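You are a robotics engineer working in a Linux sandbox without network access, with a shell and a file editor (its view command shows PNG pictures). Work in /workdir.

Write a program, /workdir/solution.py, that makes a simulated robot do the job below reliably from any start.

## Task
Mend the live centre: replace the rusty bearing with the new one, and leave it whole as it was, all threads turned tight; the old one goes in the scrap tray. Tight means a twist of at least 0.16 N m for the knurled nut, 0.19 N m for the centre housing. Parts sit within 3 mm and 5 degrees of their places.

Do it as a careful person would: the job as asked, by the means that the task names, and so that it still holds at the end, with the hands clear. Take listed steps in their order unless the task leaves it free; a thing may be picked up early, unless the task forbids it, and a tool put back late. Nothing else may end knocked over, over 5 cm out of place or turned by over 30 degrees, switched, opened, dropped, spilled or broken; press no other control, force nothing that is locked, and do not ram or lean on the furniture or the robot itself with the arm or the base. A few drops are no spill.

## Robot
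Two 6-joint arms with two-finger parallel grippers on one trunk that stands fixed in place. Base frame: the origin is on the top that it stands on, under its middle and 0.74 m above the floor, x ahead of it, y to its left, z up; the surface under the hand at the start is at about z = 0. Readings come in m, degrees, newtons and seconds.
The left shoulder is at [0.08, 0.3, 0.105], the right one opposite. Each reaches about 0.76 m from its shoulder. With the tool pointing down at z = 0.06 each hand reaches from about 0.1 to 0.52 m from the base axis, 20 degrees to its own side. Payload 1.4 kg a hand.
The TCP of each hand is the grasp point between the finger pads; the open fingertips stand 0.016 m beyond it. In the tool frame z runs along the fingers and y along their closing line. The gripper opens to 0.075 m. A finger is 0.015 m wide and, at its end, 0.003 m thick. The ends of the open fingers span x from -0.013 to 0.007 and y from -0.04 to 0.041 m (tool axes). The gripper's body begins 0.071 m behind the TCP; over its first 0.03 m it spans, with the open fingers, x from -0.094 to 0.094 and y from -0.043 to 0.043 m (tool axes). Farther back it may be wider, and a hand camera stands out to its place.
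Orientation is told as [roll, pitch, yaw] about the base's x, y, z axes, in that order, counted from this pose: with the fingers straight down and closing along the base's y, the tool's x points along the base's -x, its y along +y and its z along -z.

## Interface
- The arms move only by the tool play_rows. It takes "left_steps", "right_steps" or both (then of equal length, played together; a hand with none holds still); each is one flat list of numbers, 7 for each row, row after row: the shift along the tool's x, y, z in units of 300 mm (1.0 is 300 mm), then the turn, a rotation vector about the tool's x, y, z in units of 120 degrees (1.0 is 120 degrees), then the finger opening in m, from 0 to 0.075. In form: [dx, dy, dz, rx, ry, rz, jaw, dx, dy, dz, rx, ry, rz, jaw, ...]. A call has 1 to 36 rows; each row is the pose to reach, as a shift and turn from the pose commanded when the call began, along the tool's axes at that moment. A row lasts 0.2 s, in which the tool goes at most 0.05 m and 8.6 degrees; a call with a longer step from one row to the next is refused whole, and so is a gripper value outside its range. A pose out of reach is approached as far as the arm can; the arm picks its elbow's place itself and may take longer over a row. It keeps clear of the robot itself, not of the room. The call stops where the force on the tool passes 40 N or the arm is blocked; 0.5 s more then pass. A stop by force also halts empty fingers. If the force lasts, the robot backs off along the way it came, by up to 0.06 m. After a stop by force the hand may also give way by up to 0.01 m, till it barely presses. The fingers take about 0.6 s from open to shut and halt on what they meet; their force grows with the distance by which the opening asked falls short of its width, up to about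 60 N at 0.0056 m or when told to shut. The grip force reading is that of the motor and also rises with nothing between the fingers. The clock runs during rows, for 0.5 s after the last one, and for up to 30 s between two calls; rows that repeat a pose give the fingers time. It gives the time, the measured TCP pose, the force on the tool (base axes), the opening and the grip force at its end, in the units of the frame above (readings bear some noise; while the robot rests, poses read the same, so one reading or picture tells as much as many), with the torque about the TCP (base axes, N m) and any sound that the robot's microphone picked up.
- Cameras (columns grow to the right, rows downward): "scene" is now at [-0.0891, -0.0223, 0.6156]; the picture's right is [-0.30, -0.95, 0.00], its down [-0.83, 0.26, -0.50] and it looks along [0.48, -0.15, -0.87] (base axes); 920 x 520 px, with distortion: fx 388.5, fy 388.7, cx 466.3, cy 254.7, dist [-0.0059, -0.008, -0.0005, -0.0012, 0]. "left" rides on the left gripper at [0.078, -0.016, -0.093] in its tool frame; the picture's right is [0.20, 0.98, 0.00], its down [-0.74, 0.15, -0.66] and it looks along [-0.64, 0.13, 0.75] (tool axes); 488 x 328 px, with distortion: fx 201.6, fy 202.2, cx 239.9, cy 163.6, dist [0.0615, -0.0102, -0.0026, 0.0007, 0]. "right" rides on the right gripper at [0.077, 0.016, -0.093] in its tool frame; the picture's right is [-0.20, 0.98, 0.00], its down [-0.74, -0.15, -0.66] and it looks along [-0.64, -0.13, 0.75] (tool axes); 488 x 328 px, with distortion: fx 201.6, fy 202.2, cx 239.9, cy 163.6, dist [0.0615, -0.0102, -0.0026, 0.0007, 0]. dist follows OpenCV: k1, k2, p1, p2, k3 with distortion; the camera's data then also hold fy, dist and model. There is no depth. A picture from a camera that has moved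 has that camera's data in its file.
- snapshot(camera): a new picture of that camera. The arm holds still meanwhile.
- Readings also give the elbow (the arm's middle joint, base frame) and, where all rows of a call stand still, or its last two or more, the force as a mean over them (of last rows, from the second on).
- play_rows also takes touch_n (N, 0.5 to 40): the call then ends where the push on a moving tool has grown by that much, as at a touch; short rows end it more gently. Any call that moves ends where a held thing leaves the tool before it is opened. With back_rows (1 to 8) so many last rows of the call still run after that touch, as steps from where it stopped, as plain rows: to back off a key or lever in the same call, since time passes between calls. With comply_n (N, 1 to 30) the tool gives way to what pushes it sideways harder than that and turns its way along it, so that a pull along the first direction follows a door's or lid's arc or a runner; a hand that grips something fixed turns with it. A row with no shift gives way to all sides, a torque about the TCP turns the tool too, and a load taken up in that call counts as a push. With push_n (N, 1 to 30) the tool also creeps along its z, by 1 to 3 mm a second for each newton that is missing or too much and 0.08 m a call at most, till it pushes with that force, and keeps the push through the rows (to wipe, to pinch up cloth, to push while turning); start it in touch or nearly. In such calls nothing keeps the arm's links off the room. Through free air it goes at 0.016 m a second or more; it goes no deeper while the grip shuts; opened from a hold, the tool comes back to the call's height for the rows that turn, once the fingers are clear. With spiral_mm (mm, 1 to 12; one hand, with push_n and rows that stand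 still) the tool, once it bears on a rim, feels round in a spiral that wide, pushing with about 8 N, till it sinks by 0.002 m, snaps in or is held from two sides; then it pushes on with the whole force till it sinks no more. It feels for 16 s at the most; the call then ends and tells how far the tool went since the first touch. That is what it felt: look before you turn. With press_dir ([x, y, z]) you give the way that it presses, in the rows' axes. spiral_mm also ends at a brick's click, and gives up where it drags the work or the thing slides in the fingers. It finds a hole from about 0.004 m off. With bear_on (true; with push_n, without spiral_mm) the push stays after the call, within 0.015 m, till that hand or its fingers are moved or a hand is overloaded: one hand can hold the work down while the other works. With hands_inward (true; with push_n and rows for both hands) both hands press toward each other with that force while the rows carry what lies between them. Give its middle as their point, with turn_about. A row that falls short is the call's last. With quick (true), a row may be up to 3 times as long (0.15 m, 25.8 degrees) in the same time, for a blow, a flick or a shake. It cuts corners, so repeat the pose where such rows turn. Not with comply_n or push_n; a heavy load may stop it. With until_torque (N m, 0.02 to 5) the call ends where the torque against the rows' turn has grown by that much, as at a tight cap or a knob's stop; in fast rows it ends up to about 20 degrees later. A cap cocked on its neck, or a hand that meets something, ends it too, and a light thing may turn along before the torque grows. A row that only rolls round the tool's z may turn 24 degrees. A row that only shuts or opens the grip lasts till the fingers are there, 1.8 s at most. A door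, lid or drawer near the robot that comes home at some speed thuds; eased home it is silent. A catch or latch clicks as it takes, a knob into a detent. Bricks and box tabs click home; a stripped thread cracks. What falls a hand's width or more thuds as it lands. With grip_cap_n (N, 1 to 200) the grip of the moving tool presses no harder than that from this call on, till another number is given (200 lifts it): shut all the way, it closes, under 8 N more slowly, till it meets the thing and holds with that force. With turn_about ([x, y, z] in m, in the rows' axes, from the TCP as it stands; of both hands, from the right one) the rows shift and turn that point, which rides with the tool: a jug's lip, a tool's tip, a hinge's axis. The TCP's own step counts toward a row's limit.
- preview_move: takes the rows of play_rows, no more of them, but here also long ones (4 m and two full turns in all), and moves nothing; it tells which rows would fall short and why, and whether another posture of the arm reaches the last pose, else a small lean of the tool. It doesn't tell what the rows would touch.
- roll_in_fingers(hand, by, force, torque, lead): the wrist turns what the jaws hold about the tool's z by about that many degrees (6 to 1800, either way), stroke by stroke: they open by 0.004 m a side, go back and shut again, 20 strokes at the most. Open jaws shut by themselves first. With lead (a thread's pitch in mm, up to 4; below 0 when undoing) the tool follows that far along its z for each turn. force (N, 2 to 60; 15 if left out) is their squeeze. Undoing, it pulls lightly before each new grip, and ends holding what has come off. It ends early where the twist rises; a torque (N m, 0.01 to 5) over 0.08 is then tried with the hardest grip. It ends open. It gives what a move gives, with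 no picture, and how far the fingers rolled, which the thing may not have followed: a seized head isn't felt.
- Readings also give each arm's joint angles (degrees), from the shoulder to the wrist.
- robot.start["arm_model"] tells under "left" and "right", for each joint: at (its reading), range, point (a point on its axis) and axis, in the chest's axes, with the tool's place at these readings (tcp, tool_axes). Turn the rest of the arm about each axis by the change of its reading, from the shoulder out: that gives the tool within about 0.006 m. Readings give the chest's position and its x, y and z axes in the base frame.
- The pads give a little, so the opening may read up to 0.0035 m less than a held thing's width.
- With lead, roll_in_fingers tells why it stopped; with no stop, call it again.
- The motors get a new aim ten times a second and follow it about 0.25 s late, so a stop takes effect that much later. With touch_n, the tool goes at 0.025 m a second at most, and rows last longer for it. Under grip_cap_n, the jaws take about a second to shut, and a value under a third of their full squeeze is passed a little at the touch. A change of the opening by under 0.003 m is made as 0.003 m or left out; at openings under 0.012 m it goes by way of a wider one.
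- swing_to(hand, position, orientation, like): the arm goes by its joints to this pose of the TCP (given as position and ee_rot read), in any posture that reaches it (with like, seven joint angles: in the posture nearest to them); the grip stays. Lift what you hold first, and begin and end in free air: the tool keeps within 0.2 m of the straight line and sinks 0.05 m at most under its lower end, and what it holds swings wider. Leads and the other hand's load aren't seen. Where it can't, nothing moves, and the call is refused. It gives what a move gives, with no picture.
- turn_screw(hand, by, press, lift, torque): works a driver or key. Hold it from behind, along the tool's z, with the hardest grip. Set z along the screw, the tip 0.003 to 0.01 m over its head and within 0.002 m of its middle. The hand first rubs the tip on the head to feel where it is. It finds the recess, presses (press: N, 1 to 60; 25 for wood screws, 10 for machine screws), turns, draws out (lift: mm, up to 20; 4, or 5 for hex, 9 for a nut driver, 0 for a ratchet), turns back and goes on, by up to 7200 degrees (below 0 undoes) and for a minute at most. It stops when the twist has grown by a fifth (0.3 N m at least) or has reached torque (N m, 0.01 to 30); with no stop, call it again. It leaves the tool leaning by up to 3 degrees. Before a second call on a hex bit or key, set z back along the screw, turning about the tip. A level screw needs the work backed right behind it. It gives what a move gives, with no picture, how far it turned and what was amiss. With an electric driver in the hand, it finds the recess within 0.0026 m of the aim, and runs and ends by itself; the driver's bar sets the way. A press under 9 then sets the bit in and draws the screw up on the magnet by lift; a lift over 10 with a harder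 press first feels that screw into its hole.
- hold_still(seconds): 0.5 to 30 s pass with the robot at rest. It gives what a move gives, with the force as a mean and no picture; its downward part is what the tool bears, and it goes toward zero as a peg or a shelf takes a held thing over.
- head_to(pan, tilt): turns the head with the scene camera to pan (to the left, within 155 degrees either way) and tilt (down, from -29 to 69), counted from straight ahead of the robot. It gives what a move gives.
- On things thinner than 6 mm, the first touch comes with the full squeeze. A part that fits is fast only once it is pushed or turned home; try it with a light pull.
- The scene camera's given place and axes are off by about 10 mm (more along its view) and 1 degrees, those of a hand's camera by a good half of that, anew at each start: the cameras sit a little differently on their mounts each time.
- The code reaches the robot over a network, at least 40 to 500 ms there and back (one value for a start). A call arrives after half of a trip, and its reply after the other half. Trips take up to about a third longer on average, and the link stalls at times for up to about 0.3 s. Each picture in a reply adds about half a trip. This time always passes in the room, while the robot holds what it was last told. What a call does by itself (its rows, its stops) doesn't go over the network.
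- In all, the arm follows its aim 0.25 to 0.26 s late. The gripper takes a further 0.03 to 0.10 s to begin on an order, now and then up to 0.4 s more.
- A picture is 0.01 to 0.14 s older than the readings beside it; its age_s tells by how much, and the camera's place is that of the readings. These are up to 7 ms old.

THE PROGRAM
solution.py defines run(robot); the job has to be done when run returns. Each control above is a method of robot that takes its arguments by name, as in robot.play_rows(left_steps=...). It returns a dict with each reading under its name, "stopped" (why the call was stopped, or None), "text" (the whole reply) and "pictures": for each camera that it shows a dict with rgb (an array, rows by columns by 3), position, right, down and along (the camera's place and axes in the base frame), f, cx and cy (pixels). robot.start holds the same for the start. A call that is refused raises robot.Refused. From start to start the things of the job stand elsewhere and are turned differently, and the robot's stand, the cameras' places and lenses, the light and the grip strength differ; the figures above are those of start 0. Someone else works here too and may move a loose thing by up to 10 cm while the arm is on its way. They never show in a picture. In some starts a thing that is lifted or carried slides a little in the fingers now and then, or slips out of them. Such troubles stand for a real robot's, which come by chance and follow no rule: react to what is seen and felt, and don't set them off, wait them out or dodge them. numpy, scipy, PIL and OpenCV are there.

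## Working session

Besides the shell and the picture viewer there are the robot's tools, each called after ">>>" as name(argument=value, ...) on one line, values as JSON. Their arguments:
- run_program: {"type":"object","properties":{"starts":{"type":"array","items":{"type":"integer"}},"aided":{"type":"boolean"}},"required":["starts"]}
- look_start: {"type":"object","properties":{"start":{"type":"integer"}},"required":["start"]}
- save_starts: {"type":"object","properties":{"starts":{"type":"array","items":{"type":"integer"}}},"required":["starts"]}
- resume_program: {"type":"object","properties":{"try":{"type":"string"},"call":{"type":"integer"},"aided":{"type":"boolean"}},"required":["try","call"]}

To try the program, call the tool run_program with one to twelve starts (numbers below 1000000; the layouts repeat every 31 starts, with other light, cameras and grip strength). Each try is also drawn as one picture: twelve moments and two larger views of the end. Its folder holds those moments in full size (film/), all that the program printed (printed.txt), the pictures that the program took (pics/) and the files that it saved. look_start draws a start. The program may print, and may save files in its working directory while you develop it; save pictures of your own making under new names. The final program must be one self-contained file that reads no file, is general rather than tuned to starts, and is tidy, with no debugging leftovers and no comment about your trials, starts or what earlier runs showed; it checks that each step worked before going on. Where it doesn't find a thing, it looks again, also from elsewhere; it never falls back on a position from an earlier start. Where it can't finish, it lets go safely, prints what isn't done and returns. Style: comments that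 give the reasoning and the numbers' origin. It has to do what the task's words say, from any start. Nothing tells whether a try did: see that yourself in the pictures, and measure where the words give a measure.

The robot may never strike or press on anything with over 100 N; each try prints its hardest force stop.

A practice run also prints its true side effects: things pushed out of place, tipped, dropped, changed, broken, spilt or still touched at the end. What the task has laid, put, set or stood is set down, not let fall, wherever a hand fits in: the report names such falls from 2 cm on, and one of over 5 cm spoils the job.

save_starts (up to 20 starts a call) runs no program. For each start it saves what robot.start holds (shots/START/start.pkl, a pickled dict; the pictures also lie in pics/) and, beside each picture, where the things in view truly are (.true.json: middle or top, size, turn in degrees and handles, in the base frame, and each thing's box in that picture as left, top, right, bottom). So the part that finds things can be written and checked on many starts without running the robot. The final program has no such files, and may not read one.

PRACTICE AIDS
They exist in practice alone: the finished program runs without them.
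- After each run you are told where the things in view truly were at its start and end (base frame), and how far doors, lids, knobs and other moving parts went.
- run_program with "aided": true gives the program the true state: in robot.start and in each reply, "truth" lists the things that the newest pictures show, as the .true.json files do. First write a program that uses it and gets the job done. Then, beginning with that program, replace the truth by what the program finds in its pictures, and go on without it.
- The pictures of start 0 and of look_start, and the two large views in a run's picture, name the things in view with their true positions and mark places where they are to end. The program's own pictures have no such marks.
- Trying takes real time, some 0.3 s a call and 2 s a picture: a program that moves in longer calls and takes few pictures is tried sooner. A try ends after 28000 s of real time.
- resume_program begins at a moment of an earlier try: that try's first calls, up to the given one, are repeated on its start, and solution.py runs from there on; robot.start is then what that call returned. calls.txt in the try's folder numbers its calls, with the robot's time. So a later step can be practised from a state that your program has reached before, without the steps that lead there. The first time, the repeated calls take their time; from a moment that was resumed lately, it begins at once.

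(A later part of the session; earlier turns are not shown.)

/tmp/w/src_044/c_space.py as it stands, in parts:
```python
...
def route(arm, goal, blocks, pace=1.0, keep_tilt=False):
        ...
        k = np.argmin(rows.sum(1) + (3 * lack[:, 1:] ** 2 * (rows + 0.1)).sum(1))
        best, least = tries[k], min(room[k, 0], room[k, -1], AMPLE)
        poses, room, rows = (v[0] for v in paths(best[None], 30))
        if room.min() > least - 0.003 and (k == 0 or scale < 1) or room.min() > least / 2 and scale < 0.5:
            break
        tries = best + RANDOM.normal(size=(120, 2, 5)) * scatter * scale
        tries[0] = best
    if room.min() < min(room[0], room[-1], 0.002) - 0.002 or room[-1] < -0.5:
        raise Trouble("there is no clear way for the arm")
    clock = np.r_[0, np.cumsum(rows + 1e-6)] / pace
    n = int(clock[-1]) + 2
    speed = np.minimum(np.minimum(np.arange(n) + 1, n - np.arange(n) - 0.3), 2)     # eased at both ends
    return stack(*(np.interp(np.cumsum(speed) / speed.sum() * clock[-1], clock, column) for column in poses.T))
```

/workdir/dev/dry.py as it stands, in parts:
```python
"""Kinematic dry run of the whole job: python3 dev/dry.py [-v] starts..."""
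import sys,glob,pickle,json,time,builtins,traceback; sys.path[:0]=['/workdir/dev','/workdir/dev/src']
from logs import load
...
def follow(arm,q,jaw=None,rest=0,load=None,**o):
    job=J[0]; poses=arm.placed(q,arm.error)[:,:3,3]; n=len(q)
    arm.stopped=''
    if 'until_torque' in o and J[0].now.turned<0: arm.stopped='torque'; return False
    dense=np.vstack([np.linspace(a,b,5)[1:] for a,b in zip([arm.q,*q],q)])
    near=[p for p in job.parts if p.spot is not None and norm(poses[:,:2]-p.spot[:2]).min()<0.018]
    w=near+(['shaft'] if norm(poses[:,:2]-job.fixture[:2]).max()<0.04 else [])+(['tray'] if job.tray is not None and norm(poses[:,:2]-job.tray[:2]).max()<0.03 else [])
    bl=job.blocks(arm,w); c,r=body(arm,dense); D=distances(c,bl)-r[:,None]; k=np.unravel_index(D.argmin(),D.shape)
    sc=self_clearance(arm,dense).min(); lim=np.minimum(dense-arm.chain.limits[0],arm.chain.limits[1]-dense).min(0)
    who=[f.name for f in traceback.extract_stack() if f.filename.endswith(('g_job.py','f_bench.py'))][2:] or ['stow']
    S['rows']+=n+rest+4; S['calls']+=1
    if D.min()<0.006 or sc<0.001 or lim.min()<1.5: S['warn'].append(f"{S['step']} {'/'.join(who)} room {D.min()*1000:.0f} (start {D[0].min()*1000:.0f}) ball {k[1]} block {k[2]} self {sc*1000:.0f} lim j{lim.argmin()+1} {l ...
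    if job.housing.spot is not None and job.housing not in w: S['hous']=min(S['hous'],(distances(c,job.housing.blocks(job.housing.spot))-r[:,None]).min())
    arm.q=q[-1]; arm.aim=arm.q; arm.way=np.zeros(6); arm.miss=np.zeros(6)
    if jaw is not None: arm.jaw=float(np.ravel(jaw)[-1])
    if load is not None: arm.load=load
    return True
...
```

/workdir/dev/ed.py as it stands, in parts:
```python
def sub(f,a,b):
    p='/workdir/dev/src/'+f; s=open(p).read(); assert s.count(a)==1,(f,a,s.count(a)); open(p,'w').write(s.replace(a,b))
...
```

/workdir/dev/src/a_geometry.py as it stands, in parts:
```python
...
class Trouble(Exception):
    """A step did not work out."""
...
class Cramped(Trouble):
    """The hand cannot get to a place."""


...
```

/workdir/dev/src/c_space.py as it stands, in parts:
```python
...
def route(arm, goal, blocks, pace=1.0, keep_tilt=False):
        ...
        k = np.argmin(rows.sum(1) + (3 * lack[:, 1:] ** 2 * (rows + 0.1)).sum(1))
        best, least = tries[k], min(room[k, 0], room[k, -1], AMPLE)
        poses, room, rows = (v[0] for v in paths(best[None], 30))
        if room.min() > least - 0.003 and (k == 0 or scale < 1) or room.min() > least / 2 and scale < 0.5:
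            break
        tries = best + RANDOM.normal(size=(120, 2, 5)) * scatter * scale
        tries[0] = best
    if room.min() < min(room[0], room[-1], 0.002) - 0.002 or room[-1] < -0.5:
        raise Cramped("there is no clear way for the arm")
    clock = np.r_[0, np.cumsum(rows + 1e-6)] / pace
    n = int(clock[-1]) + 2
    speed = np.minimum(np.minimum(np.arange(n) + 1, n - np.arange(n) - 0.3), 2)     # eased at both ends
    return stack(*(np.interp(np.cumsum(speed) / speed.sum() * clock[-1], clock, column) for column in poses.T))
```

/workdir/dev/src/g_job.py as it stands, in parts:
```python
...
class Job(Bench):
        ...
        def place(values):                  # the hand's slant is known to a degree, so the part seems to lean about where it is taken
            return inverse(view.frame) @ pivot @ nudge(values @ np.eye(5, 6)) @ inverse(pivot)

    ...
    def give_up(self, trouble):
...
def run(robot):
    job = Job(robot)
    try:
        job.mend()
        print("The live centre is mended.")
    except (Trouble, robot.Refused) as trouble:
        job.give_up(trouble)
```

```bash
cd /workdir; cat > /tmp/w/e45b.py <<'EOF'
import sys; sys.path.insert(0,'/workdir/dev')
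from ed import *
sub('c_space.py','raise Cramped("there is no clear way for the arm")','raise Trouble("there is no clear way for the arm")')
sub('a_geometry.py','"""The hand cannot get to a place."""','"""The hand has no room at a place."""')
sub('g_job.py','''    except (Trouble, robot.Refused) as trouble:
        job.give_up(trouble)''','''    except Exception as trouble:            # whatever went wrong, the hands are to be left empty and clear
        job.give_up(trouble)''')
EOF
python3 /tmp/w/e45b.py; (python3 dev/dry.py $(seq 0 15) > /tmp/w/dryA.txt 2>&1 &) ; python3 dev/dry.py $(seq 16 30) > /tmp/w/dryB.txt 2>&1; sleep 25; cut -c1-110 /tmp/w/dryA.txt /tmp/w/dryB.txt | grep -v "^   "; python3 dev/build.py dev
```

```text
0 right ok t~633 calls 325 looks 39 cpu 17 swing {'cen': (-65, 60, 8), 'knu': (-115, 115, 0)} hous 42 [('cen',
1 left ok t~605 calls 319 looks 39 cpu 17 swing {'cen': (-65, 65, 8), 'knu': (-125, 125, 0)} hous 22 [('cen', 
2 right ok t~591 calls 295 looks 39 cpu 16 swing {'cen': (-115, 115, 0), 'knu': (-125, 125, 0)} hous 22 [('cen
3 left ok t~605 calls 309 looks 42 cpu 18 swing {'cen': (-120, 125, 0), 'knu': (-120, 125, 0)} hous 29 [('cen'
4 right ok t~595 calls 309 looks 40 cpu 16 swing {'cen': (-90, 90, 0), 'knu': (-125, 125, 0)} hous 20 [('cen',
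5 right ok t~634 calls 334 looks 39 cpu 15 swing {'cen': (-60, 60, 8), 'knu': (-110, 110, 0)} hous 19 [('cen',
6 right ok t~591 calls 304 looks 39 cpu 14 swing {'cen': (-90, 90, 0), 'knu': (-125, 125, 0)} hous 25 [('cen',
7 right ok t~596 calls 309 looks 40 cpu 16 swing {'cen': (-90, 90, 0), 'knu': (-125, 125, 0)} hous 20 [('cen',
8 left ok t~605 calls 309 looks 42 cpu 16 swing {'cen': (-120, 125, 0), 'knu': (-120, 125, 0)} hous 28 [('cen'
9 right ok t~600 calls 298 looks 39 cpu 16 swing {'cen': (-120, 120, 0), 'knu': (-120, 120, 0)} hous 31 [('cen
10 right ok t~632 calls 325 looks 39 cpu 17 swing {'cen': (-65, 60, 8), 'knu': (-115, 115, 0)} hous 26 [('cen'
11 right ok t~627 calls 328 looks 39 cpu 17 swing {'cen': (-60, 60, 8), 'knu': (-115, 115, 0)} hous 19 [('cen'
12 right ok t~596 calls 310 looks 39 cpu 16 swing {'cen': (-80, 75, 8), 'knu': (-125, 125, 0)} hous 27 [('cen'
13 right ok t~633 calls 334 looks 39 cpu 17 swing {'cen': (-60, 60, 8), 'knu': (-110, 110, 0)} hous 19 [('cen'
14 left ok t~605 calls 309 looks 42 cpu 16 swing {'cen': (-120, 125, 0), 'knu': (-120, 125, 0)} hous 29 [('cen
15 right ok t~598 calls 307 looks 39 cpu 16 swing {'cen': (-85, 80, 0), 'knu': (-125, 125, 0)} hous 20 [('cen'
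16 right ok t~599 calls 298 looks 39 cpu 17 swing {'cen': (-120, 120, 0), 'knu': (-120, 120, 0)} hous 29 [('ce
17 right ok t~630 calls 328 looks 39 cpu 17 swing {'cen': (-60, 60, 8), 'knu': (-115, 115, 0)} hous 20 [('cen'
18 right ok t~600 calls 298 looks 39 cpu 15 swing {'cen': (-120, 120, 0), 'knu': (-120, 120, 0)} hous 42 [('ce
19 right ok t~595 calls 304 looks 39 cpu 15 swing {'cen': (-90, 90, 0), 'knu': (-125, 125, 0)} hous 20 [('cen'
20 left ok t~603 calls 319 looks 39 cpu 15 swing {'cen': (-65, 65, 8), 'knu': (-125, 125, 0)} hous 34 [('cen',
21 left ok t~609 calls 309 looks 42 cpu 16 swing {'cen': (-120, 125, 0), 'knu': (-120, 125, 0)} hous 22 [('cen
22 left ok t~611 calls 319 looks 39 cpu 15 swing {'cen': (-65, 65, 8), 'knu': (-125, 125, 0)} hous 24 [('cen',
23 right ok t~620 calls 325 looks 39 cpu 17 swing {'cen': (-65, 60, 8), 'knu': (-115, 115, 0)} hous 27 [('cen'
24 right ok t~613 calls 308 looks 42 cpu 17 swing {'cen': (-115, 115, 0), 'knu': (-125, 125, 0)} hous 22 [('ce
25 right ok t~585 calls 295 looks 39 cpu 16 swing {'cen': (-115, 115, 0), 'knu': (-125, 125, 0)} hous 19 [('ce
26 left ok t~610 calls 309 looks 42 cpu 17 swing {'cen': (-120, 125, 0), 'knu': (-120, 125, 0)} hous 29 [('cen
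27 right ok t~577 calls 292 looks 39 cpu 16 swing {'cen': (-120, 120, 0), 'knu': (-125, 125, 0)} hous 22 [('ce
28 left ok t~612 calls 309 looks 42 cpu 17 swing {'cen': (-120, 125, 0), 'knu': (-120, 125, 0)} hous 22 [('cen
29 right ok t~586 calls 295 looks 39 cpu 17 swing {'cen': (-115, 115, 0), 'knu': (-125, 125, 0)} hous 19 [('ce
30 right ok t~591 calls 295 looks 39 cpu 17 swing {'cen': (-115, 115, 0), 'knu': (-125, 125, 0)} hous 19 [('ce
2162 lines
```

>>> run_program(starts=[72,105,106,107,108,109,110,111,112,113,114,115], aided=true)

```text
start 72: the program ran to its end; ended at 841 s after 526 calls; force stops 0; side effects: none; picture: runs/045_start72/film.png
truly, at the start (base frame, m): new bearing middle [0.112, -0.075, 0.006], turned 68.0 degrees; centre housing middle [0.14, -0.16, 0.124], turned -90.0 degrees; scrap tray middle [0.15, -0.49, 0.013], turned -88.0 degrees; leaflet middle [0.355, -0.071, 0.133], turned -87.0 degrees
truly, at the end (base frame, m): centre housing middle [0.14, -0.16, 0.124], turned 176.0 degrees; rusty bearing middle [0.144, -0.502, 0.01], turned 159.0 degrees; scrap top [0.15, -0.49, 0.004], turned -88.0 degrees; leaflet middle [0.355, -0.071, 0.133], turned -87.0 degrees
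Brass spacer: the brass spacer slipped out; trying again.
Looking for the brass spacer.
The knurled nut is tight.
The centre housing is tight.
The live centre is mended.

start 105: the program ran to its end; ended at 731 s after 439 calls; force stops 0; side effects: none; picture: runs/045_start105/film.png
truly, at the start (base frame, m): new bearing middle [0.287, -0.085, 0.006], turned -60.0 degrees; centre housing middle [0.19, -0.16, 0.124], turned -90.0 degrees; leaflet middle [0.448, -0.104, 0.133], turned -88.0 degrees; scrap tray middle [0.2, -0.49, 0.013], turned -88.0 degrees
truly, at the end (base frame, m): centre housing middle [0.19, -0.16, 0.124], turned 159.0 degrees; rusty bearing middle [0.198, -0.489, 0.01], turned 169.0 degrees; scrap top [0.2, -0.49, 0.004], turned -88.0 degrees; leaflet middle [0.448, -0.104, 0.133], turned -88.0 degrees
The knurled nut is tight.
The centre housing is tight.
The live centre is mended.

start 106: the program ran to its end; ended at 836 s after 517 calls; force stops 0; side effects: none; picture: runs/045_start106/film.png
truly, at the start (base frame, m): new bearing middle [0.259, -0.177, 0.006], turned 34.0 degrees; centre housing middle [0.19, -0.21, 0.124], turned -90.0 degrees; scrap top [0.2, -0.54, 0.004], turned -88.0 degrees; leaflet middle [0.465, -0.127, 0.133], turned -101.0 degrees; scrap tray middle [0.2, -0.54, 0.013], turned -88.0 degrees
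truly, at the end (base frame, m): centre housing middle [0.19, -0.21, 0.124], turned 149.0 degrees; rusty bearing middle [0.211, -0.533, 0.01], turned -175.0 degrees; scrap top [0.204, -0.537, 0.004], turned -88.0 degrees; leaflet middle [0.465, -0.127, 0.133], turned -101.0 degrees
Green seal: the green seal slipped out; trying again.
Looking for the green seal.
The brass spacer did not go on; trying again.
The thrust race did not go on; trying again.
The distance ring did not go on; trying again.
The green seal did not go on; trying again.
The knurled nut did not go on; trying again.
The knurled nut did not go on; trying again.
The knurled nut did not go on; trying again.
The knurled nut did not go on; trying again.
The knurled nut did not go on; trying again.
The knurled nut did not go on; trying again.
The knurled nut is tight.
The centre housing is tight.
The live centre is mended.

start 107: the program ran to its end; ended at 815 s after 459 calls; force stops 0; side effects: none; picture: runs/045_start107/film.png
truly, at the start (base frame, m): new bearing middle [0.081, 0.091, 0.006], turned -179.0 degrees; centre housing middle [0.19, 0.09, 0.124], turned -90.0 degrees; scrap top [0.2, -0.24, 0.004], turned -88.0 degrees; leaflet middle [0.444, 0.205, 0.133], turned -70.0 degrees; scrap tray middle [0.2, -0.24, 0.013], turned -88.0 degrees
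truly, at the end (base frame, m): centre housing middle [0.19, 0.09, 0.124], turned 138.0 degrees; rusty bearing middle [0.199, -0.239, 0.01], turned -46.0 degrees; scrap top [0.2, -0.24, 0.004], turned -88.0 degrees; leaflet middle [0.444, 0.205, 0.133], turned -70.0 degrees; scrap tray middle [0.2, -0.24, 0.013], turned -88.0 degrees
The knurled nut is tight.
The centre housing is tight.
The live centre is mended.

start 108: the program ran to its end; ended at 783 s after 439 calls; force stops 0; side effects: none; picture: runs/045_start108/film.png
truly, at the start (base frame, m): new bearing middle [0.174, -0.03, 0.006], turned -19.0 degrees; centre housing middle [0.14, -0.11, 0.124], turned -90.0 degrees; leaflet middle [0.41, -0.234, 0.133], turned -87.0 degrees; scrap tray middle [0.15, -0.44, 0.013], turned -88.0 degrees
truly, at the end (base frame, m): centre housing middle [0.14, -0.11, 0.124], turned 137.0 degrees; rusty bearing middle [0.15, -0.439, 0.01], turned 127.0 degrees; scrap top [0.15, -0.44, 0.004], turned -88.0 degrees; leaflet middle [0.41, -0.234, 0.133], turned -87.0 degrees
The knurled nut is tight.
The centre housing is tight.
The live centre is mended.

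start 109: the program ran to its end; ended at 817 s after 441 calls; force stops 0; side effects: none; picture: runs/045_start109/film.png
truly, at the start (base frame, m): new bearing middle [0.227, 0.175, 0.006], turned -84.0 degrees; centre housing middle [0.19, -0.06, 0.124], turned -90.0 degrees; leaflet middle [0.38, 0.065, 0.133], turned -90.0 degrees; scrap tray middle [0.2, -0.39, 0.013], turned -88.0 degrees
truly, at the end (base frame, m): centre housing middle [0.19, -0.06, 0.124], turned 139.0 degrees; rusty bearing middle [0.199, -0.389, 0.01], turned 142.0 degrees; scrap top [0.2, -0.39, 0.004], turned -88.0 degrees; leaflet middle [0.38, 0.065, 0.133], turned -90.0 degrees; scrap tray middle [0.2, -0.39, 0.013], turned -88.0 degrees
The knurled nut is tight.
The centre housing is tight.
The live centre is mended.

start 110: the program ran to its end; ended at 836 s after 453 calls; force stops 0; side effects: none; picture: runs/045_start110/film.png
truly, at the start (base frame, m): new bearing middle [0.226, -0.168, 0.006], turned 93.0 degrees; centre housing middle [0.14, -0.16, 0.124], turned -90.0 degrees; scrap top [0.15, -0.49, 0.004], turned -88.0 degrees; leaflet middle [0.404, -0.039, 0.133], turned -82.0 degrees; scrap tray middle [0.15, -0.49, 0.013], turned -88.0 degrees
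truly, at the end (base frame, m): centre housing middle [0.14, -0.16, 0.124], turned 158.0 degrees; rusty bearing middle [0.148, -0.485, 0.01], turned 154.0 degrees; scrap top [0.15, -0.49, 0.004], turned -88.0 degrees; leaflet middle [0.404, -0.039, 0.133], turned -82.0 degrees
The knurled nut did not go on; trying again.
The knurled nut is tight.
The centre housing is tight.
The live centre is mended.

start 111: the program ran to its end; ended at 881 s after 441 calls; force stops 0; side effects: none; picture: runs/045_start111/film.png
truly, at the start (base frame, m): new bearing middle [0.125, 0.155, 0.006], turned 41.0 degrees; centre housing middle [0.19, -0.06, 0.124], turned -90.0 degrees; scrap tray middle [0.2, -0.39, 0.013], turned -88.0 degrees; leaflet middle [0.363, 0.042, 0.133], turned -92.0 degrees
truly, at the end (base frame, m): centre housing middle [0.19, -0.06, 0.124], turned 138.0 degrees; rusty bearing middle [0.198, -0.388, 0.01], turned 156.0 degrees; scrap top [0.2, -0.39, 0.004], turned -88.0 degrees; leaflet middle [0.363, 0.042, 0.133], turned -92.0 degrees; scrap tray middle [0.2, -0.39, 0.013], turned -88.0 degrees
The knurled nut is tight.
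The centre housing is tight.
The live centre is mended.

start 112: the program ran to its end; ended at 765 s after 445 calls; force stops 0; side effects: none; picture: runs/045_start112/film.png
truly, at the start (base frame, m): new bearing middle [0.01, -0.108, 0.006], turned 46.0 degrees; centre housing middle [0.212, -0.156, 0.124], turned -45.0 degrees; scrap top [0.453, -0.382, 0.004], turned -43.0 degrees; scrap tray middle [0.453, -0.382, 0.013], turned -43.0 degrees; leaflet middle [0.306, 0.046, 0.133], turned -43.0 degrees
truly, at the end (base frame, m): centre housing middle [0.212, -0.156, 0.124], turned 179.0 degrees; rusty bearing middle [0.452, -0.379, 0.01], turned -169.0 degrees; scrap top [0.453, -0.382, 0.004], turned -43.0 degrees; leaflet middle [0.306, 0.046, 0.133], turned -43.0 degrees
The new bearing did not go on; trying again.
The knurled nut is tight.
The centre housing is tight.
The live centre is mended.

start 113: the program ran to its end; ended at 714 s after 438 calls; force stops 0; side effects: none; picture: runs/045_start113/film.png
truly, at the start (base frame, m): new bearing middle [0.302, 0.153, 0.006], turned 115.0 degrees; centre housing middle [0.19, 0.19, 0.124], turned -90.0 degrees; scrap top [0.2, -0.14, 0.004], turned -88.0 degrees; leaflet middle [0.475, 0.208, 0.133], turned -79.0 degrees; scrap tray middle [0.2, -0.14, 0.013], turned -88.0 degrees
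truly, at the end (base frame, m): centre housing middle [0.19, 0.19, 0.124], turned 136.0 degrees; rusty bearing middle [0.205, -0.139, 0.01], turned -31.0 degrees; scrap top [0.2, -0.14, 0.004], turned -88.0 degrees; leaflet middle [0.475, 0.208, 0.133], turned -79.0 degrees; scrap tray middle [0.2, -0.14, 0.013], turned -88.0 degrees
The knurled nut did not go on; trying again.
The knurled nut is tight.
The centre housing is tight.
The live centre is mended.

start 114: the program ran to its end; ended at 937 s after 466 calls; force stops 0; side effects: none; picture: runs/045_start114/film.png
truly, at the start (base frame, m): new bearing middle [0.19, 0.204, 0.006], turned 97.0 degrees; centre housing middle [0.19, 0.09, 0.124], turned -90.0 degrees; scrap top [0.2, -0.24, 0.004], turned -88.0 degrees; leaflet middle [0.418, 0.112, 0.133], turned -91.0 degrees; scrap tray middle [0.2, -0.24, 0.013], turned -88.0 degrees
truly, at the end (base frame, m): centre housing middle [0.19, 0.09, 0.124], turned 140.0 degrees; rusty bearing middle [0.192, -0.24, 0.01], turned 76.0 degrees; scrap top [0.2, -0.24, 0.004], turned -88.0 degrees; leaflet middle [0.418, 0.112, 0.133], turned -91.0 degrees; scrap tray middle [0.2, -0.24, 0.013], turned -88.0 degrees
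Looking for the new bearing.
The knurled nut is tight.
The centre housing is tight.
The live centre is mended.

start 115: the program ran to its end; ended at 904 s after 460 calls; force stops 0; side effects: none; picture: runs/045_start115/film.png
truly, at the start (base frame, m): new bearing middle [0.137, 0.081, 0.006], turned -164.0 degrees; centre housing middle [0.19, 0.19, 0.124], turned -90.0 degrees; scrap top [0.2, -0.14, 0.004], turned -88.0 degrees; leaflet middle [0.438, 0.245, 0.133], turned -107.0 degrees; scrap tray middle [0.2, -0.14, 0.013], turned -88.0 degrees
truly, at the end (base frame, m): centre housing middle [0.19, 0.19, 0.124], turned 156.0 degrees; rusty bearing middle [0.199, -0.14, 0.01], turned -14.0 degrees; scrap top [0.2, -0.141, 0.004], turned -88.0 degrees; leaflet middle [0.438, 0.245, 0.133], turned -107.0 degrees; scrap tray middle [0.2, -0.141, 0.013], turned -88.0 degrees
The knurled nut did not go on; trying again.
The knurled nut is tight.
The centre housing is tight.
The live centre is mended.
```

```bash
cd /workdir; cp -r dev/src /tmp/w/src_045; n=$(grep -n "=== new bearing: mount" runs/045_start106/out.txt | head -1 | cut -d: -f1); sed -n "$n,\$p" runs/045_start106/out.txt | grep -v "^    #\|^        T\|stage\|wound\|stroke\|plumb miss" | cut -c1-190 | head -150
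```

```text
=== new bearing: mount
  stance yaw_rel -30 tilt 0 room 18
  loose new bearing [1.00: o1.00 c1.00 t0.61] [0.2597, -0.179, -0.0011, 0.0034, 0.0001] off [ 0.4  -1.59 -1.35] tint [-0.44 -1.14 -0.11]
  touch: over 1.8 depth 5 side [-2.16 -0.79]
  held new bearing [0.73: o1.00 c1.00 t0.37] [0.0, -0.0003, 0.0002, 0.0009, -0.0012, 0.0] tint [-0.85 -1.27 -0.09]
  taken [-3.01 -0.26 18.33]
=== new bearing: mount
  stance yaw_rel -10 tilt -0 room 16
  fixture [1.00: o1.00 c0.99 t0.98]  [ 0.1   0.42  0.52  6.52 -1.67  2.8  30.69 -8.22 -2.21  0.05 -0.48] shift [-0.17 -0.24  0.26 -0.01 -0.01]
  held new bearing [1.00: o1.00 c1.00 t0.59] [0.0001, -0.0, -0.0001, 0.0012, 0.0041, -0.0] tint [-0.77 -1.09 -0.12]
  grasp [-3.07 -0.3  18.43] level at -0.1
  held est-true mm [ 2.   -1.01 -0.3 ] tilt est 3.2 true 3
  held est-true mm [ 0.87  0.46 -0.19] tilt est 2.5 true 3
  dipped to [ -0.47  -1.47 -12.7 ]
  touch: over -0.5 depth 5 side [-0.03 -0.29]
  fixture [0.99: o0.99 c0.98 t0.97]  [ 0.12  0.45  0.52  6.5  -1.56  2.86 30.57 -7.96 -2.34  0.07 -0.46] shift [ 0.1   0.12 -0.22 -0.03  0.01]
  gauged new bearing [ 0.34 -0.24  0.  ]
  held est-true mm [ 1.06 -0.63 -0.9 ] tilt est 0.5 true 0
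=== new bearing: mount
  feet [1.00: o1.00 c1.00 t1.00] [-0.0002, -0.0051, 0.0066, 0.0054, 0.0051, 0.0051]
=== brass spacer: mount
  stance yaw_rel -50 tilt 0 room 28
  loose brass spacer [1.00: o1.00 c0.95 t0.92] [0.1193, -0.0933, -0.0008, 0.0084, -0.0092] off [ 0.23 -0.23  0.17] tint [-0.39  0.76  0.22]
  touch: over 1.3 depth 5 side [-0.31 -1.62]
  held brass spacer [0.95: o0.95 c0.96 t0.49] [-0.0002, -0.0001, -0.0, -0.0007, -0.0005, -0.0] tint [-1.25  1.03  0.3 ]
  taken [-1.8  -0.11 18.29]
=== brass spacer: mount
  stance yaw_rel -15 tilt -0 room 29
  fixture [1.00: o1.00 c0.99 t0.98]  [ 0.07  0.41  0.51  6.65 -1.56  2.91 30.59 -7.97 -2.52  0.09 -0.45] shift [-0.36 -0.51  0.01 -0.1  -0.1 ]
  held brass spacer [0.90: o0.90 c0.96 t0.48] [0.0001, -0.0, -0.0001, -0.0004, -0.0045, -0.0] tint [-1.29  0.95  0.3 ]
  grasp [-1.87 -0.15 18.4 ] level at -0.4
  held est-true mm [ 2.71  0.32 -0.03] tilt est 4.0 true 3
  held est-true mm [ 0.86 -0.4  -0.55] tilt est 3.8 true 4
  dipped to [-2.19 -4.27 -1.91]
PRINT The brass spacer did not go on; trying again.
  stance yaw_rel -15 tilt -0 room 29
  fixture [1.00: o1.00 c0.98 t0.98]  [ 0.07  0.39  0.46  6.62 -1.6   2.97 30.6  -7.92 -2.69  0.1  -0.45] shift [ 0.12  0.3   0.09 -0.06  0.08]
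  held brass spacer [0.86: o0.86 c1.00 t0.49] [0.0002, -0.0001, 0.0001, 0.0006, 0.0073, -0.0] tint [-1.33  0.88  0.26]
  grasp [-1.96 -0.22 18.21] level at 0.3
  held est-true mm [2.92 0.25 0.08] tilt est 3.7 true 6
  held est-true mm [ 2.07  0.07 -0.43] tilt est 3.2 true 6
  dipped to [ -0.64  -0.75 -13.43]
  touch: over -0.3 depth 5 side [ 0.17 -0.29]
  fixture [0.97: o0.97 c0.99 t0.97]  [ 0.15  0.42  0.37  6.72 -1.62  2.8  30.57 -7.47 -2.81  0.12 -0.43] shift [-0.14  0.49  0.21  0.26 -0.06]
  gauged brass spacer [ 0.72 -0.47  0.  ]
  held est-true mm [ 1.6  -0.85 -0.33] tilt est 1.1 true 1
=== brass spacer: mount
  feet [0.98: o0.98 c1.00 t1.00] [-0.0003, -0.0051, 0.0066, 0.0054, 0.0051, 0.005]
=== thrust race: mount
  stance yaw_rel 0 tilt 0 room 31
  loose thrust race [0.86: o0.86 c1.00 t0.92] [0.2696, -0.0268, -0.0017, -0.0023, 0.007] off [-0.06  2.01  0.15] tint [-0.36 -0.25 -0.07]
  touch: over 1.8 depth 5 side [-0.63 -0.7 ]
  held thrust race [0.93: o0.93 c0.99 t0.70] [-0.0012, -0.0003, -0.0001, 0.0004, 0.0004, -0.0] tint [-0.89 -0.22 -0.06]
  taken [-0.96 -0.25 18.24]
=== thrust race: mount
  stance yaw_rel -15 tilt 0 room 33
  fixture [1.00: o1.00 c0.98 t0.99]  [ 0.07  0.39  0.46  6.64 -1.58  2.9  30.63 -7.53 -3.    0.14 -0.42] shift [ 0.26 -0.29 -0.49 -0.18  0.03]
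  held thrust race [1.00: o1.00 c0.83 t0.60] [-0.0, -0.0, -0.0003, 0.0004, -0.0026, 0.0] tint [-1.07 -0.2  -0.06]
  grasp [-0.94 -0.29 18.53] level at -0.1
  held est-true mm [ 2.22 -0.27 -0.7 ] tilt est 3.8 true 4
  held est-true mm [0.74 0.31 0.02] tilt est 3.5 true 4
  dipped to [-2.49 -4.97 -2.05]
PRINT The thrust race did not go on; trying again.
  stance yaw_rel -15 tilt -0 room 33
  fixture [1.00: o1.00 c0.98 t0.99]  [ 0.07  0.38  0.45  6.58 -1.49  2.96 30.65 -7.48 -3.09  0.16 -0.42] shift [ 0.43  0.05 -0.05 -0.06  0.11]
  held thrust race [0.89: o0.89 c0.80 t0.58] [-0.0001, -0.0, -0.0001, -0.0, -0.0053, -0.0] tint [-1.01 -0.21 -0.06]
  grasp [-0.84 -0.26 18.36] level at -0.3
  held est-true mm [ 2.77 -0.62 -0.69] tilt est 4.5 true 6
  held est-true mm [ 2.02  0.25 -0.85] tilt est 4.0 true 5
  dipped to [ -0.93  -0.34 -13.45]
  touch: over -1.0 depth 5 side [ 0.49 -0.04]
  fixture [0.97: o0.97 c0.98 t0.98]  [ 0.11  0.39  0.38  6.73 -1.48  2.77 30.67 -7.42 -3.05  0.16 -0.41] shift [-0.24 -0.25  0.39  0.22 -0.09]
  gauged thrust race [ 0.84 -0.72  0.  ]
  held est-true mm [ 1.56 -1.08 -0.5 ] tilt est 0.8 true 1
=== thrust race: mount
  feet [0.98: o0.98 c1.00 t1.00] [-0.0005, -0.0051, 0.0065, 0.0055, 0.0054, 0.005]
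=== distance ring: mount
  stance yaw_rel -15 tilt 0 room 36
  loose distance ring [0.94: o0.94 c0.97 t0.97] [0.2663, -0.3592, -0.0002, 0.0003, -0.0035] off [-0.01  0.68 -1.3 ] tint [-1.02 -0.27 -0.06]
  touch: over 2.6 depth 5 side [-1.63 -0.49]
  held distance ring [0.83: o0.83 c0.93 t0.69] [0.0001, -0.0002, -0.0002, -0.0001, 0.001, 0.0] tint [-1.59 -0.24 -0.08]
  taken [-2.08 -0.23 18.5 ]
=== distance ring: mount
  stance yaw_rel -15 tilt -1 room 36
  fixture [1.00: o1.00 c0.99 t0.99]  [ 0.1   0.4   0.44  6.51 -1.57  2.88 30.7  -7.44 -3.02  0.15 -0.42] shift [ 0.4   0.73 -0.34 -0.11  0.1 ]
  held distance ring [0.84: o0.84 c0.95 t0.90] [0.0, -0.0001, -0.0002, 0.0002, -0.001, 0.0] tint [-1.27 -0.25 -0.07]
  grasp [-2.12 -0.29 18.74] level at -0.7
  held est-true mm [ 2.86 -0.29 -0.29] tilt est 4.1 true 4
  held est-true mm [ 1.9   0.68 -1.12] tilt est 4.0 true 4
  dipped to [-2.66 -4.67 -3.05]
PRINT The distance ring did not go on; trying again.
  stance yaw_rel -15 tilt -1 room 36
  fixture [1.00: o1.00 c0.99 t0.98]  [ 0.07  0.35  0.39  6.82 -1.49  3.04 30.68 -7.45 -3.05  0.17 -0.41] shift [-0.77 -0.89  0.41 -0.2  -0.17]
  held distance ring [0.83: o0.83 c0.93 t0.86] [-0.0001, -0.0, 0.0007, -0.0, -0.0015, 0.0] tint [-1.17 -0.24 -0.06]
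  grasp [-1.96 -0.26 17.79] level at -0.7
  held est-true mm [ 2.83  0.04 -0.42] tilt est 4.2 true 9
  held est-true mm [1.04 0.61 0.19] tilt est 3.7 true 9
  dipped to [ -1.9   -0.3  -15.36]
  touch: over 0.8 depth 5 side [ 0.03 -1.09]
  fixture [0.99: o0.99 c0.99 t0.98]  [ 0.12  0.37  0.39  6.69 -1.55  2.85 30.66 -7.35 -3.07  0.17 -0.41] shift [ 0.27  0.51 -0.14  0.24  0.08]
  gauged distance ring [ 1.31 -0.51  0.  ]
  held est-true mm [ 1.97 -0.91 -0.19] tilt est 1.3 true 5
=== distance ring: mount
  feet [1.00: o1.00 c1.00 t1.00] [-0.0004, -0.005, 0.0065, 0.0055, 0.0053, 0.0051]
=== red bearing: mount
  stance yaw_rel 0 tilt 0 room 34
  loose red bearing [1.00: o1.00 c0.85 t0.78] [0.1949, -0.0297, -0.001, 0.0016, 0.0022] off [1.26 1.21 0.97] tint [-0.26  0.29 -0.32]
  touch: over 1.1 depth 5 side [-0.93 -0.03]
  held red bearing [1.00: o1.00 c0.90 t0.67] [0.0003, -0.0003, 0.0002, 0.0006, -0.0017, 0.0] tint [-0.59  0.36 -0.34]
  taken [-2.08 -0.34 18.26]
=== red bearing: mount
  stance yaw_rel -10 tilt -0 room 31
  fixture [1.00: o1.00 c0.98 t0.99]  [ 0.08  0.35  0.4   6.79 -1.53  2.97 30.68 -7.37 -3.18  0.18 -0.4 ] shift [-0.26 -0.39 -0.05 -0.16 -0.08]
  held red bearing [1.00: o1.00 c0.93 t0.67] [-0.0001, 0.0, 0.0002, 0.0001, -0.0038, 0.0] tint [-0.85  0.4  -0.35]
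  grasp [-1.95 -0.3  18.05] level at -0.4
  held est-true mm [ 2.01 -0.51  0.09] tilt est 4.1 true 4
  held est-true mm [ 1.31 -0.8  -0.19] tilt est 3.5 true 4
  dipped to [-3.42 -2.95 -8.9 ]
  touch: over 1.6 depth 5 side [-0.42 -0.46]
  fixture [0.97: o0.97 c0.99 t0.98]  [ 0.07  0.32  0.34  6.69 -1.41  2.88 30.69 -7.4  -3.17  0.18 -0.4 ] shift [0.8  0.05 0.21 0.08 0.22]
  gauged red bearing [ 1.4  -0.21  0.  ]
  held est-true mm [ 2.05 -0.66 -1.06] tilt est 1.2 true 8
=== red bearing: mount
  feet [0.98: o0.98 c1.00 t1.00] [-0.0004, -0.0052, 0.0066, 0.0053, 0.0053, 0.005]
=== green seal: mount
  stance yaw_rel 0 tilt 0 room 38
  loose green seal [1.00: o1.00 c1.00 t0.97] [0.2702, -0.0898, -0.0003, -0.0036, 0.0005] off [-0.6   0.93  2.33] tint [-0.39 -0.44  0.45]
  touch: over 0.8 depth 5 side [0.5  0.19]
  held green seal [0.95: o0.95 c0.97 t0.73] [0.0007, -0.0001, 0.0, 0.0, -0.0008, 0.0] tint [-0.76 -0.39  0.36]
  taken [-1.76 -0.14 17.88]
=== green seal: mount
  stance yaw_rel -10 tilt -0 room 33
  fixture [1.00: o1.00 c0.98 t0.99]  [ 0.08  0.33  0.36  6.84 -1.49  2.95 30.67 -7.37 -3.25  0.18 -0.4 ] shift [-0.7  -0.17 -0.1  -0.06 -0.19]
  held green seal [0.90: o0.90 c0.90 t0.62] [0.0002, -0.0001, -0.0003, 0.0006, 0.0023, -0.0] tint [-0.83 -0.37  0.33]
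  grasp [-1.96 -0.24 18.13] level at -0.1
  held est-true mm [ 1.69  0.23 -0.13] tilt est 3.6 true 4
  held est-true mm [0.91 0.77 0.3 ] tilt est 3.3 true 4
  dipped to [-2.33 -3.93 -1.52]
PRINT The green seal did not go on; trying again.
  stance yaw_rel -10 tilt -0 room 33
  fixture [1.00: o1.00 c0.98 t0.99]  [ 0.07  0.33  0.36  6.71 -1.46  3.01 30.68 -7.33 -3.4   0.2  -0.39] shift [ 0.48  0.29 -0.2  -0.07  0.13]
  held green seal [0.67: o0.67 c0.90 t0.61] [0.0, -0.0001, 0.0002, -0.0005, -0.0002, -0.0] tint [-0.84 -0.37  0.33]
  grasp [-1.79 -0.28 17.67] level at -0.3
  held est-true mm [ 1.59 -0.66  0.42] tilt est 4.5 true 5
  held est-true mm [1.55 0.1  0.05] tilt est 3.9 true 4
  dipped to [ -1.64  -0.01 -14.48]
  touch: over 0.1 depth 5 side [-0.91 -0.23]
  fixture [1.00: o1.00 c0.99 t0.99]  [ 0.1   0.36  0.36  6.76 -1.46  2.93 30.67 -7.3  -3.38  0.2  -0.39] shift [-0.17 -0.06  0.01  0.11 -0.07]
  gauged green seal [ 0.84 -0.5   0.  ]
  held est-true mm [ 1.5  -0.91  0.74] tilt est 1.2 true 1
```

```bash
cd /workdir; n=$(grep -n "=== knurled nut: mount" runs/045_start106/out.txt | head -1 | cut -d: -f1); sed -n "$n,\$p" runs/045_start106/out.txt | grep -v "stage\|wound\|stroke" | cut -c1-190 | head -130
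```

```text
=== knurled nut: mount
  stance yaw_rel 0 tilt 0 room 39
    #356 t=548.2 play_ r n=8 p=[183.2, -61.2, 46.1] e=[-1.0, -7.1, 59.9] F=[0.3, -0.1, 1.5] Tz=-0.02 o=0.0475 g=0.1 
    #357 snapshot right
  loose knurled nut [0.91: o0.91 c1.00 t0.99] [0.1969, -0.0887, -0.0021, -0.0046, 0.0033] off [ 2.04  3.   -1.55] tint [-0.85 -0.36 -0.09]
    #358 t=550.1 play_ r n=5 p=[187.5, -58.2, 22.6] e=[-1.1, -7.4, 59.9] F=[0.4, 0.0, 1.2] Tz=-0.05 o=0.0475 g=0.0 
    #359 t=551.5 play_ r n=4 p=[186.4, -58.5, 16.7] e=[-0.6, -7.3, 60.0] F=[0.9, 1.2, 9.9] Tz=-0.03 o=0.0475 g=0.0 
  touch: over 2.1 depth 5 side [-0.25 -0.81]
    #360 t=553.3 play_ r n=3 p=[183.1, -56.7, 17.1] e=[-0.4, -7.1, 59.9] F=[1.0, 0.5, 5.6] Tz=-0.02 o=0.029 g=30.5 
        T knurled nut [0.194, -0.088, 0.006] tilt 0 z [0.0, 0.012]
    #361 snapshot right
  held knurled nut [0.86: o0.86 c0.96 t0.91] [-0.0004, -0.0004, -0.0003, 0.0, 0.0008, -0.0] tint [-1.21 -0.35 -0.09]
  taken [-1.8  -0.41 18.83]
    #362 t=554.8 play_ r n=3 p=[182.9, -57.4, 47.0] e=[-1.0, -6.9, 59.8] F=[0.0, -1.4, -2.2] Tz=0.03 o=0.029 g=30.2 
        T knurled nut [0.194, -0.088, 0.035] tilt 1 z [0.029, 0.041]
=== knurled nut: mount
  stance yaw_rel -5 tilt -0 room 32
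    #363 t=557.1 play_ r n=7 p=[186.9, -192.7, 164.9] e=[-1.0, -10.6, 31.5] F=[0.5, 1.4, 1.9] Tz=0.04 o=0.029 g=30.5 
        T knurled nut [0.189, -0.213, 0.15] tilt 4 z [0.143, 0.157]
    #364 t=558.3 play_ r n=3 p=[186.4, -188.4, 158.3] e=[-0.3, -11.1, 31.6] F=[2.6, 1.7, 1.5] Tz=0.01 o=0.029 g=30.8 
        T knurled nut [0.189, -0.211, 0.143] tilt 4 z [0.136, 0.15]
    #365 snapshot right
  fixture [1.00: o1.00 c0.98 t0.98]  [ 0.07  0.31  0.34  6.88 -1.44  3.04 30.67 -7.3  -3.48  0.21 -0.38] shift [-0.3  -0.38  0.13 -0.14 -0.05]
  held knurled nut [0.81: o0.81 c0.94 t0.90] [0.0001, -0.0001, -0.0001, -0.0003, 0.0009, 0.0] tint [-1.23 -0.35 -0.08]
  grasp [-1.92 -0.51 18.95] level at -0.1
  held est-true mm [ 3.38  0.46 -0.38] tilt est 3.9 true 4
  plumb miss [-3.11 -2.59] over 10.6
    #366 t=560.2 play_ r n=5 p=[183.5, -191.9, 158.3] e=[-0.8, -10.0, 31.5] F=[0.8, 0.8, 0.7] Tz=-0.01 o=0.029 g=30.7 
        T knurled nut [0.188, -0.213, 0.144] tilt 3 z [0.136, 0.151]
  plumb miss [-0.05 -0.4 ] over 11.1
  held est-true mm [ 1.26  0.2  -0.92] tilt est 3.1 true 3
    #367 t=561.8 play_ r n=5 p=[186.1, -191.6, 140.1] e=[-2.4, -1.4, 31.7] F=[1.4, -1.0, 9.5] Tz=0.02 o=0.029 g=30.4 
        T knurled nut [0.19, -0.214, 0.132] tilt 4 z [0.124, 0.139]
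  dipped to [-2.12 -3.97 -2.32]
    #368 t=563.4 play_ r n=5 p=[187.6, -199.7, 142.9] e=[4.4, -1.3, -12.5] F=[1.1, 0.3, 5.8] Tz=0.04 o=0.029 g=30.3 
        T knurled nut [0.188, -0.213, 0.131] tilt 3 z [0.124, 0.138]
    #369 t=564.5 play_ r n=2 p=[188.8, -199.7, 147.2] e=[3.1, -0.9, -12.3] F=[-0.7, -2.5, -2.4] Tz=0.03 o=0.029 g=30.1 
        T knurled nut [0.19, -0.214, 0.136] tilt 3 z [0.129, 0.143]
  pull: rose 4.7
PRINT The knurled nut did not go on; trying again.
    #370 t=566.3 play_ r n=6 p=[187.2, -188.0, 156.1] e=[-1.4, -7.1, 41.5] F=[0.1, 0.4, -1.3] Tz=0.0 o=0.029 g=30.9 
        T knurled nut [0.189, -0.21, 0.143] tilt 2 z [0.137, 0.15]
  stance yaw_rel -5 tilt -0 room 32
    #371 t=567.5 play_ r n=3 p=[188.0, -190.5, 157.1] e=[-0.5, -11.5, 31.6] F=[0.5, 1.9, 1.6] Tz=0.06 o=0.029 g=30.1 
        T knurled nut [0.19, -0.211, 0.142] tilt 6 z [0.135, 0.15]
    #372 snapshot right
  fixture [1.00: o1.00 c0.99 t0.99]  [ 0.09  0.33  0.34  6.6  -1.48  2.97 30.69 -7.24 -3.53  0.22 -0.38] shift [ 0.86  0.86 -0.22  0.09  0.25]
  held knurled nut [0.90: o0.90 c0.92 t0.87] [0.0001, -0.0, 0.0, 0.0001, 0.0025, -0.0] tint [-1.29 -0.34 -0.08]
  grasp [-1.91 -0.42 18.8 ] level at 0.0
  held est-true mm [ 3.37  0.49 -0.55] tilt est 4.3 true 6
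  plumb miss [-2.92 -0.77] over 9.5
    #373 t=569.4 play_ r n=5 p=[184.3, -191.4, 157.2] e=[-0.1, -10.7, 31.3] F=[1.4, 1.9, 0.8] Tz=0.05 o=0.029 g=30.5 
        T knurled nut [0.188, -0.212, 0.142] tilt 6 z [0.135, 0.15]
  plumb miss [ 0.12 -0.78] over 9.5
    #374 t=571.0 play_ r n=5 p=[185.3, -192.0, 156.7] e=[-0.4, -10.7, 31.3] F=[0.4, 0.6, 0.7] Tz=-0.01 o=0.029 g=30.5 
  plumb miss [-0.98 -0.02] over 9.2
    #375 t=572.6 play_ r n=5 p=[183.7, -192.1, 155.3] e=[-0.2, -10.6, 31.3] F=[0.6, 0.9, 0.4] Tz=0.02 o=0.029 g=30.6 
  plumb miss [1.09 0.32] over 7.7
    #376 t=574.2 play_ r n=5 p=[184.2, -192.3, 155.2] e=[-0.3, -10.6, 31.3] F=[0.1, 0.6, 0.1] Tz=0.03 o=0.029 g=30.4 
  plumb miss [0.59 0.74] over 7.6
    #377 t=575.8 play_ r n=5 p=[183.6, -192.6, 155.1] e=[-0.1, -10.5, 31.3] F=[0.1, -0.5, -1.1] Tz=0.04 o=0.029 g=30.2 
  plumb miss [1.22 0.87] over 7.7
  held est-true mm [ 2.8   1.28 -1.32] tilt est 3.6 true 5
    #378 t=577.5 play_ r n=5 p=[186.4, -192.1, 141.2] e=[-1.2, -3.5, 31.3] F=[-0.5, -1.5, 6.3] Tz=0.08 o=0.029 g=30.9 
        T knurled nut [0.19, -0.213, 0.131] tilt 2 z [0.125, 0.138]
  dipped to [-0.66 -2.2  -2.55]
    #379 t=579.1 play_ r n=5 p=[186.1, -198.1, 143.9] e=[4.5, -2.8, -13.1] F=[2.3, -0.7, 4.4] Tz=0.05 o=0.029 g=30.9 
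        T knurled nut [0.188, -0.213, 0.131] tilt 2 z [0.125, 0.138]
    #380 t=580.1 play_ r n=2 p=[188.1, -197.9, 148.1] e=[3.0, -2.5, -12.9] F=[-0.9, -1.8, -2.1] Tz=0.03 o=0.029 g=30.4 
        T knurled nut [0.19, -0.213, 0.136] tilt 1 z [0.13, 0.142]
  pull: rose 4.7
PRINT The knurled nut did not go on; trying again.
    #381 t=581.9 play_ r n=6 p=[187.7, -189.5, 156.5] e=[-1.4, -7.2, 41.4] F=[-0.5, -0.5, -2.5] Tz=-0.04 o=0.029 g=30.7 
        T knurled nut [0.189, -0.211, 0.143] tilt 2 z [0.137, 0.15]
  stance yaw_rel -5 tilt 0 room 32
    #382 t=583.1 play_ r n=3 p=[187.0, -190.7, 157.6] e=[-0.4, -11.4, 31.7] F=[1.2, 1.5, 0.8] Tz=0.04 o=0.029 g=30.9 
        T knurled nut [0.19, -0.211, 0.143] tilt 6 z [0.135, 0.15]
    #383 snapshot right
  fixture [1.00: o1.00 c1.00 t0.98]  [ 0.11  0.33  0.35  6.59 -1.53  2.91 30.7  -7.22 -3.53  0.21 -0.38] shift [-0.09  0.15 -0.06  0.09 -0.01]
  held knurled nut [0.86: o0.86 c0.92 t0.87] [0.0001, -0.0001, 0.0001, 0.0001, 0.0027, -0.0] tint [-1.3  -0.34 -0.08]
  grasp [-1.91 -0.46 18.76] level at 0.0
  held est-true mm [ 2.68  0.32 -0.92] tilt est 4.2 true 6
  plumb miss [-1.15 -0.81] over 10.1
    #384 t=585.0 play_ r n=5 p=[185.5, -190.9, 157.6] e=[-0.3, -11.1, 31.4] F=[0.9, 1.8, 1.1] Tz=-0.01 o=0.029 g=30.9 
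  plumb miss [-0.01 -1.73] over 9.8
    #385 t=586.6 play_ r n=5 p=[185.0, -192.9, 157.5] e=[-0.7, -10.8, 31.3] F=[0.6, 1.4, 0.6] Tz=0.03 o=0.029 g=30.2 
        T knurled nut [0.189, -0.213, 0.143] tilt 6 z [0.135, 0.15]
  plumb miss [0.21 0.68] over 9.8
    #386 t=588.2 play_ r n=5 p=[186.4, -192.0, 157.4] e=[-0.5, -11.1, 31.2] F=[0.7, 2.2, 0.8] Tz=-0.05 o=0.029 g=30.6 
  plumb miss [-0.98 -0.22] over 9.5
    #387 t=589.9 play_ r n=5 p=[185.5, -192.0, 157.2] e=[-0.4, -11.0, 31.1] F=[2.1, 1.5, 1.6] Tz=0.01 o=0.029 g=30.4 
  plumb miss [ 0.09 -0.13] over 9.3
  held est-true mm [ 2.69  1.85 -0.72] tilt est 4.0 true 6
    #388 t=591.5 play_ r n=5 p=[187.2, -192.8, 140.9] e=[-1.2, -3.2, 31.4] F=[0.5, -0.6, 9.4] Tz=0.06 o=0.029 g=29.9 
        T knurled nut [0.191, -0.214, 0.131] tilt 2 z [0.125, 0.138]
  dipped to [ 0.15 -2.77 -2.87]
    #389 t=593.1 play_ r n=5 p=[188.4, -199.3, 143.5] e=[4.5, -3.1, -13.2] F=[0.6, 0.8, 6.3] Tz=0.06 o=0.029 g=30.3 
        T knurled nut [0.189, -0.213, 0.131] tilt 2 z [0.124, 0.138]
    #390 t=594.1 play_ r n=2 p=[188.8, -199.1, 147.5] e=[3.0, -2.7, -13.2] F=[0.0, -1.3, -2.8] Tz=0.02 o=0.029 g=30.1 
        T knurled nut [0.191, -0.214, 0.135] tilt 1 z [0.129, 0.142]
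  pull: rose 4.3
PRINT The knurled nut did not go on; trying again.
    #391 t=595.9 play_ r n=6 p=[187.8, -189.1, 156.8] e=[-1.5, -7.7, 41.3] F=[-0.8, -0.3, -2.2] Tz=-0.03 o=0.029 g=30.5 
        T knurled nut [0.19, -0.211, 0.144] tilt 2 z [0.137, 0.15]
  stance yaw_rel -5 tilt 0 room 32
    #392 t=597.1 play_ r n=3 p=[187.6, -192.0, 157.8] e=[-0.4, -11.2, 31.3] F=[1.1, 1.6, 1.1] Tz=0.07 o=0.029 g=30.5 
        T knurled nut [0.19, -0.212, 0.143] tilt 6 z [0.135, 0.15]
    #393 snapshot right
  fixture [1.00: o1.00 c0.98 t0.99]  [ 0.14  0.33  0.35  6.6  -1.61  2.82 30.74 -7.25 -3.48  0.21 -0.38] shift [-0.15  0.13  0.07  0.13 -0.02]
  held knurled nut [0.86: o0.86 c0.92 t0.86] [0.0001, -0.0, 0.0001, 0.0001, 0.0026, -0.0] tint [-1.3  -0.35 -0.07]
  grasp [-1.91 -0.43 18.74] level at 0.0
  held est-true mm [ 3.13  0.23 -0.75] tilt est 4.1 true 6
  plumb miss [-3.72  1.6 ] over 10.3
    #394 t=599.0 play_ r n=5 p=[183.1, -190.1, 157.6] e=[0.7, -10.6, 31.2] F=[1.7, 2.5, 0.1] Tz=0.0 o=0.029 g=30.6 
        T knurled nut [0.187, -0.21, 0.143] tilt 6 z [0.135, 0.151]
  plumb miss [ 0.55 -1.17] over 10.1
    #395 t=600.6 play_ r n=5 p=[182.9, -191.3, 157.5] e=[0.5, -10.4, 31.2] F=[0.3, 2.1, 1.0] Tz=0.01 o=0.029 g=30.6 
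  plumb miss [0.74 0.04] over 10.1
    #396 t=602.3 play_ r n=5 p=[184.1, -191.6, 157.4] e=[0.0, -10.6, 31.2] F=[1.1, 1.1, 0.3] Tz=0.01 o=0.029 g=30.4 
        T knurled nut [0.188, -0.212, 0.143] tilt 6 z [0.135, 0.15]
  plumb miss [-0.45  0.25] over 10.0
  held est-true mm [ 2.04  1.63 -1.05] tilt est 3.6 true 6
    #397 t=603.9 play_ r n=5 p=[186.4, -191.3, 140.5] e=[-0.7, -3.0, 31.3] F=[0.5, -0.9, 8.0] Tz=0.04 o=0.029 g=30.2 
        T knurled nut [0.19, -0.212, 0.131] tilt 2 z [0.125, 0.138]
  dipped to [-0.95 -0.84 -2.91]
    #398 t=605.5 play_ r n=5 p=[187.0, -195.7, 142.5] e=[4.5, -2.2, -13.1] F=[0.7, 0.6, 3.1] Tz=0.05 o=0.029 g=30.3 
        T knurled nut [0.19, -0.21, 0.13] tilt 0 z [0.124, 0.136]
    #399 t=606.5 play_ r n=2 p=[188.0, -195.1, 144.9] e=[3.0, -1.6, -13.1] F=[0.0, -0.7, -2.0] Tz=0.03 o=0.029 g=30.2 
        T knurled nut [0.191, -0.21, 0.133] tilt 0 z [0.127, 0.139]
  pull: rose 3.1
```

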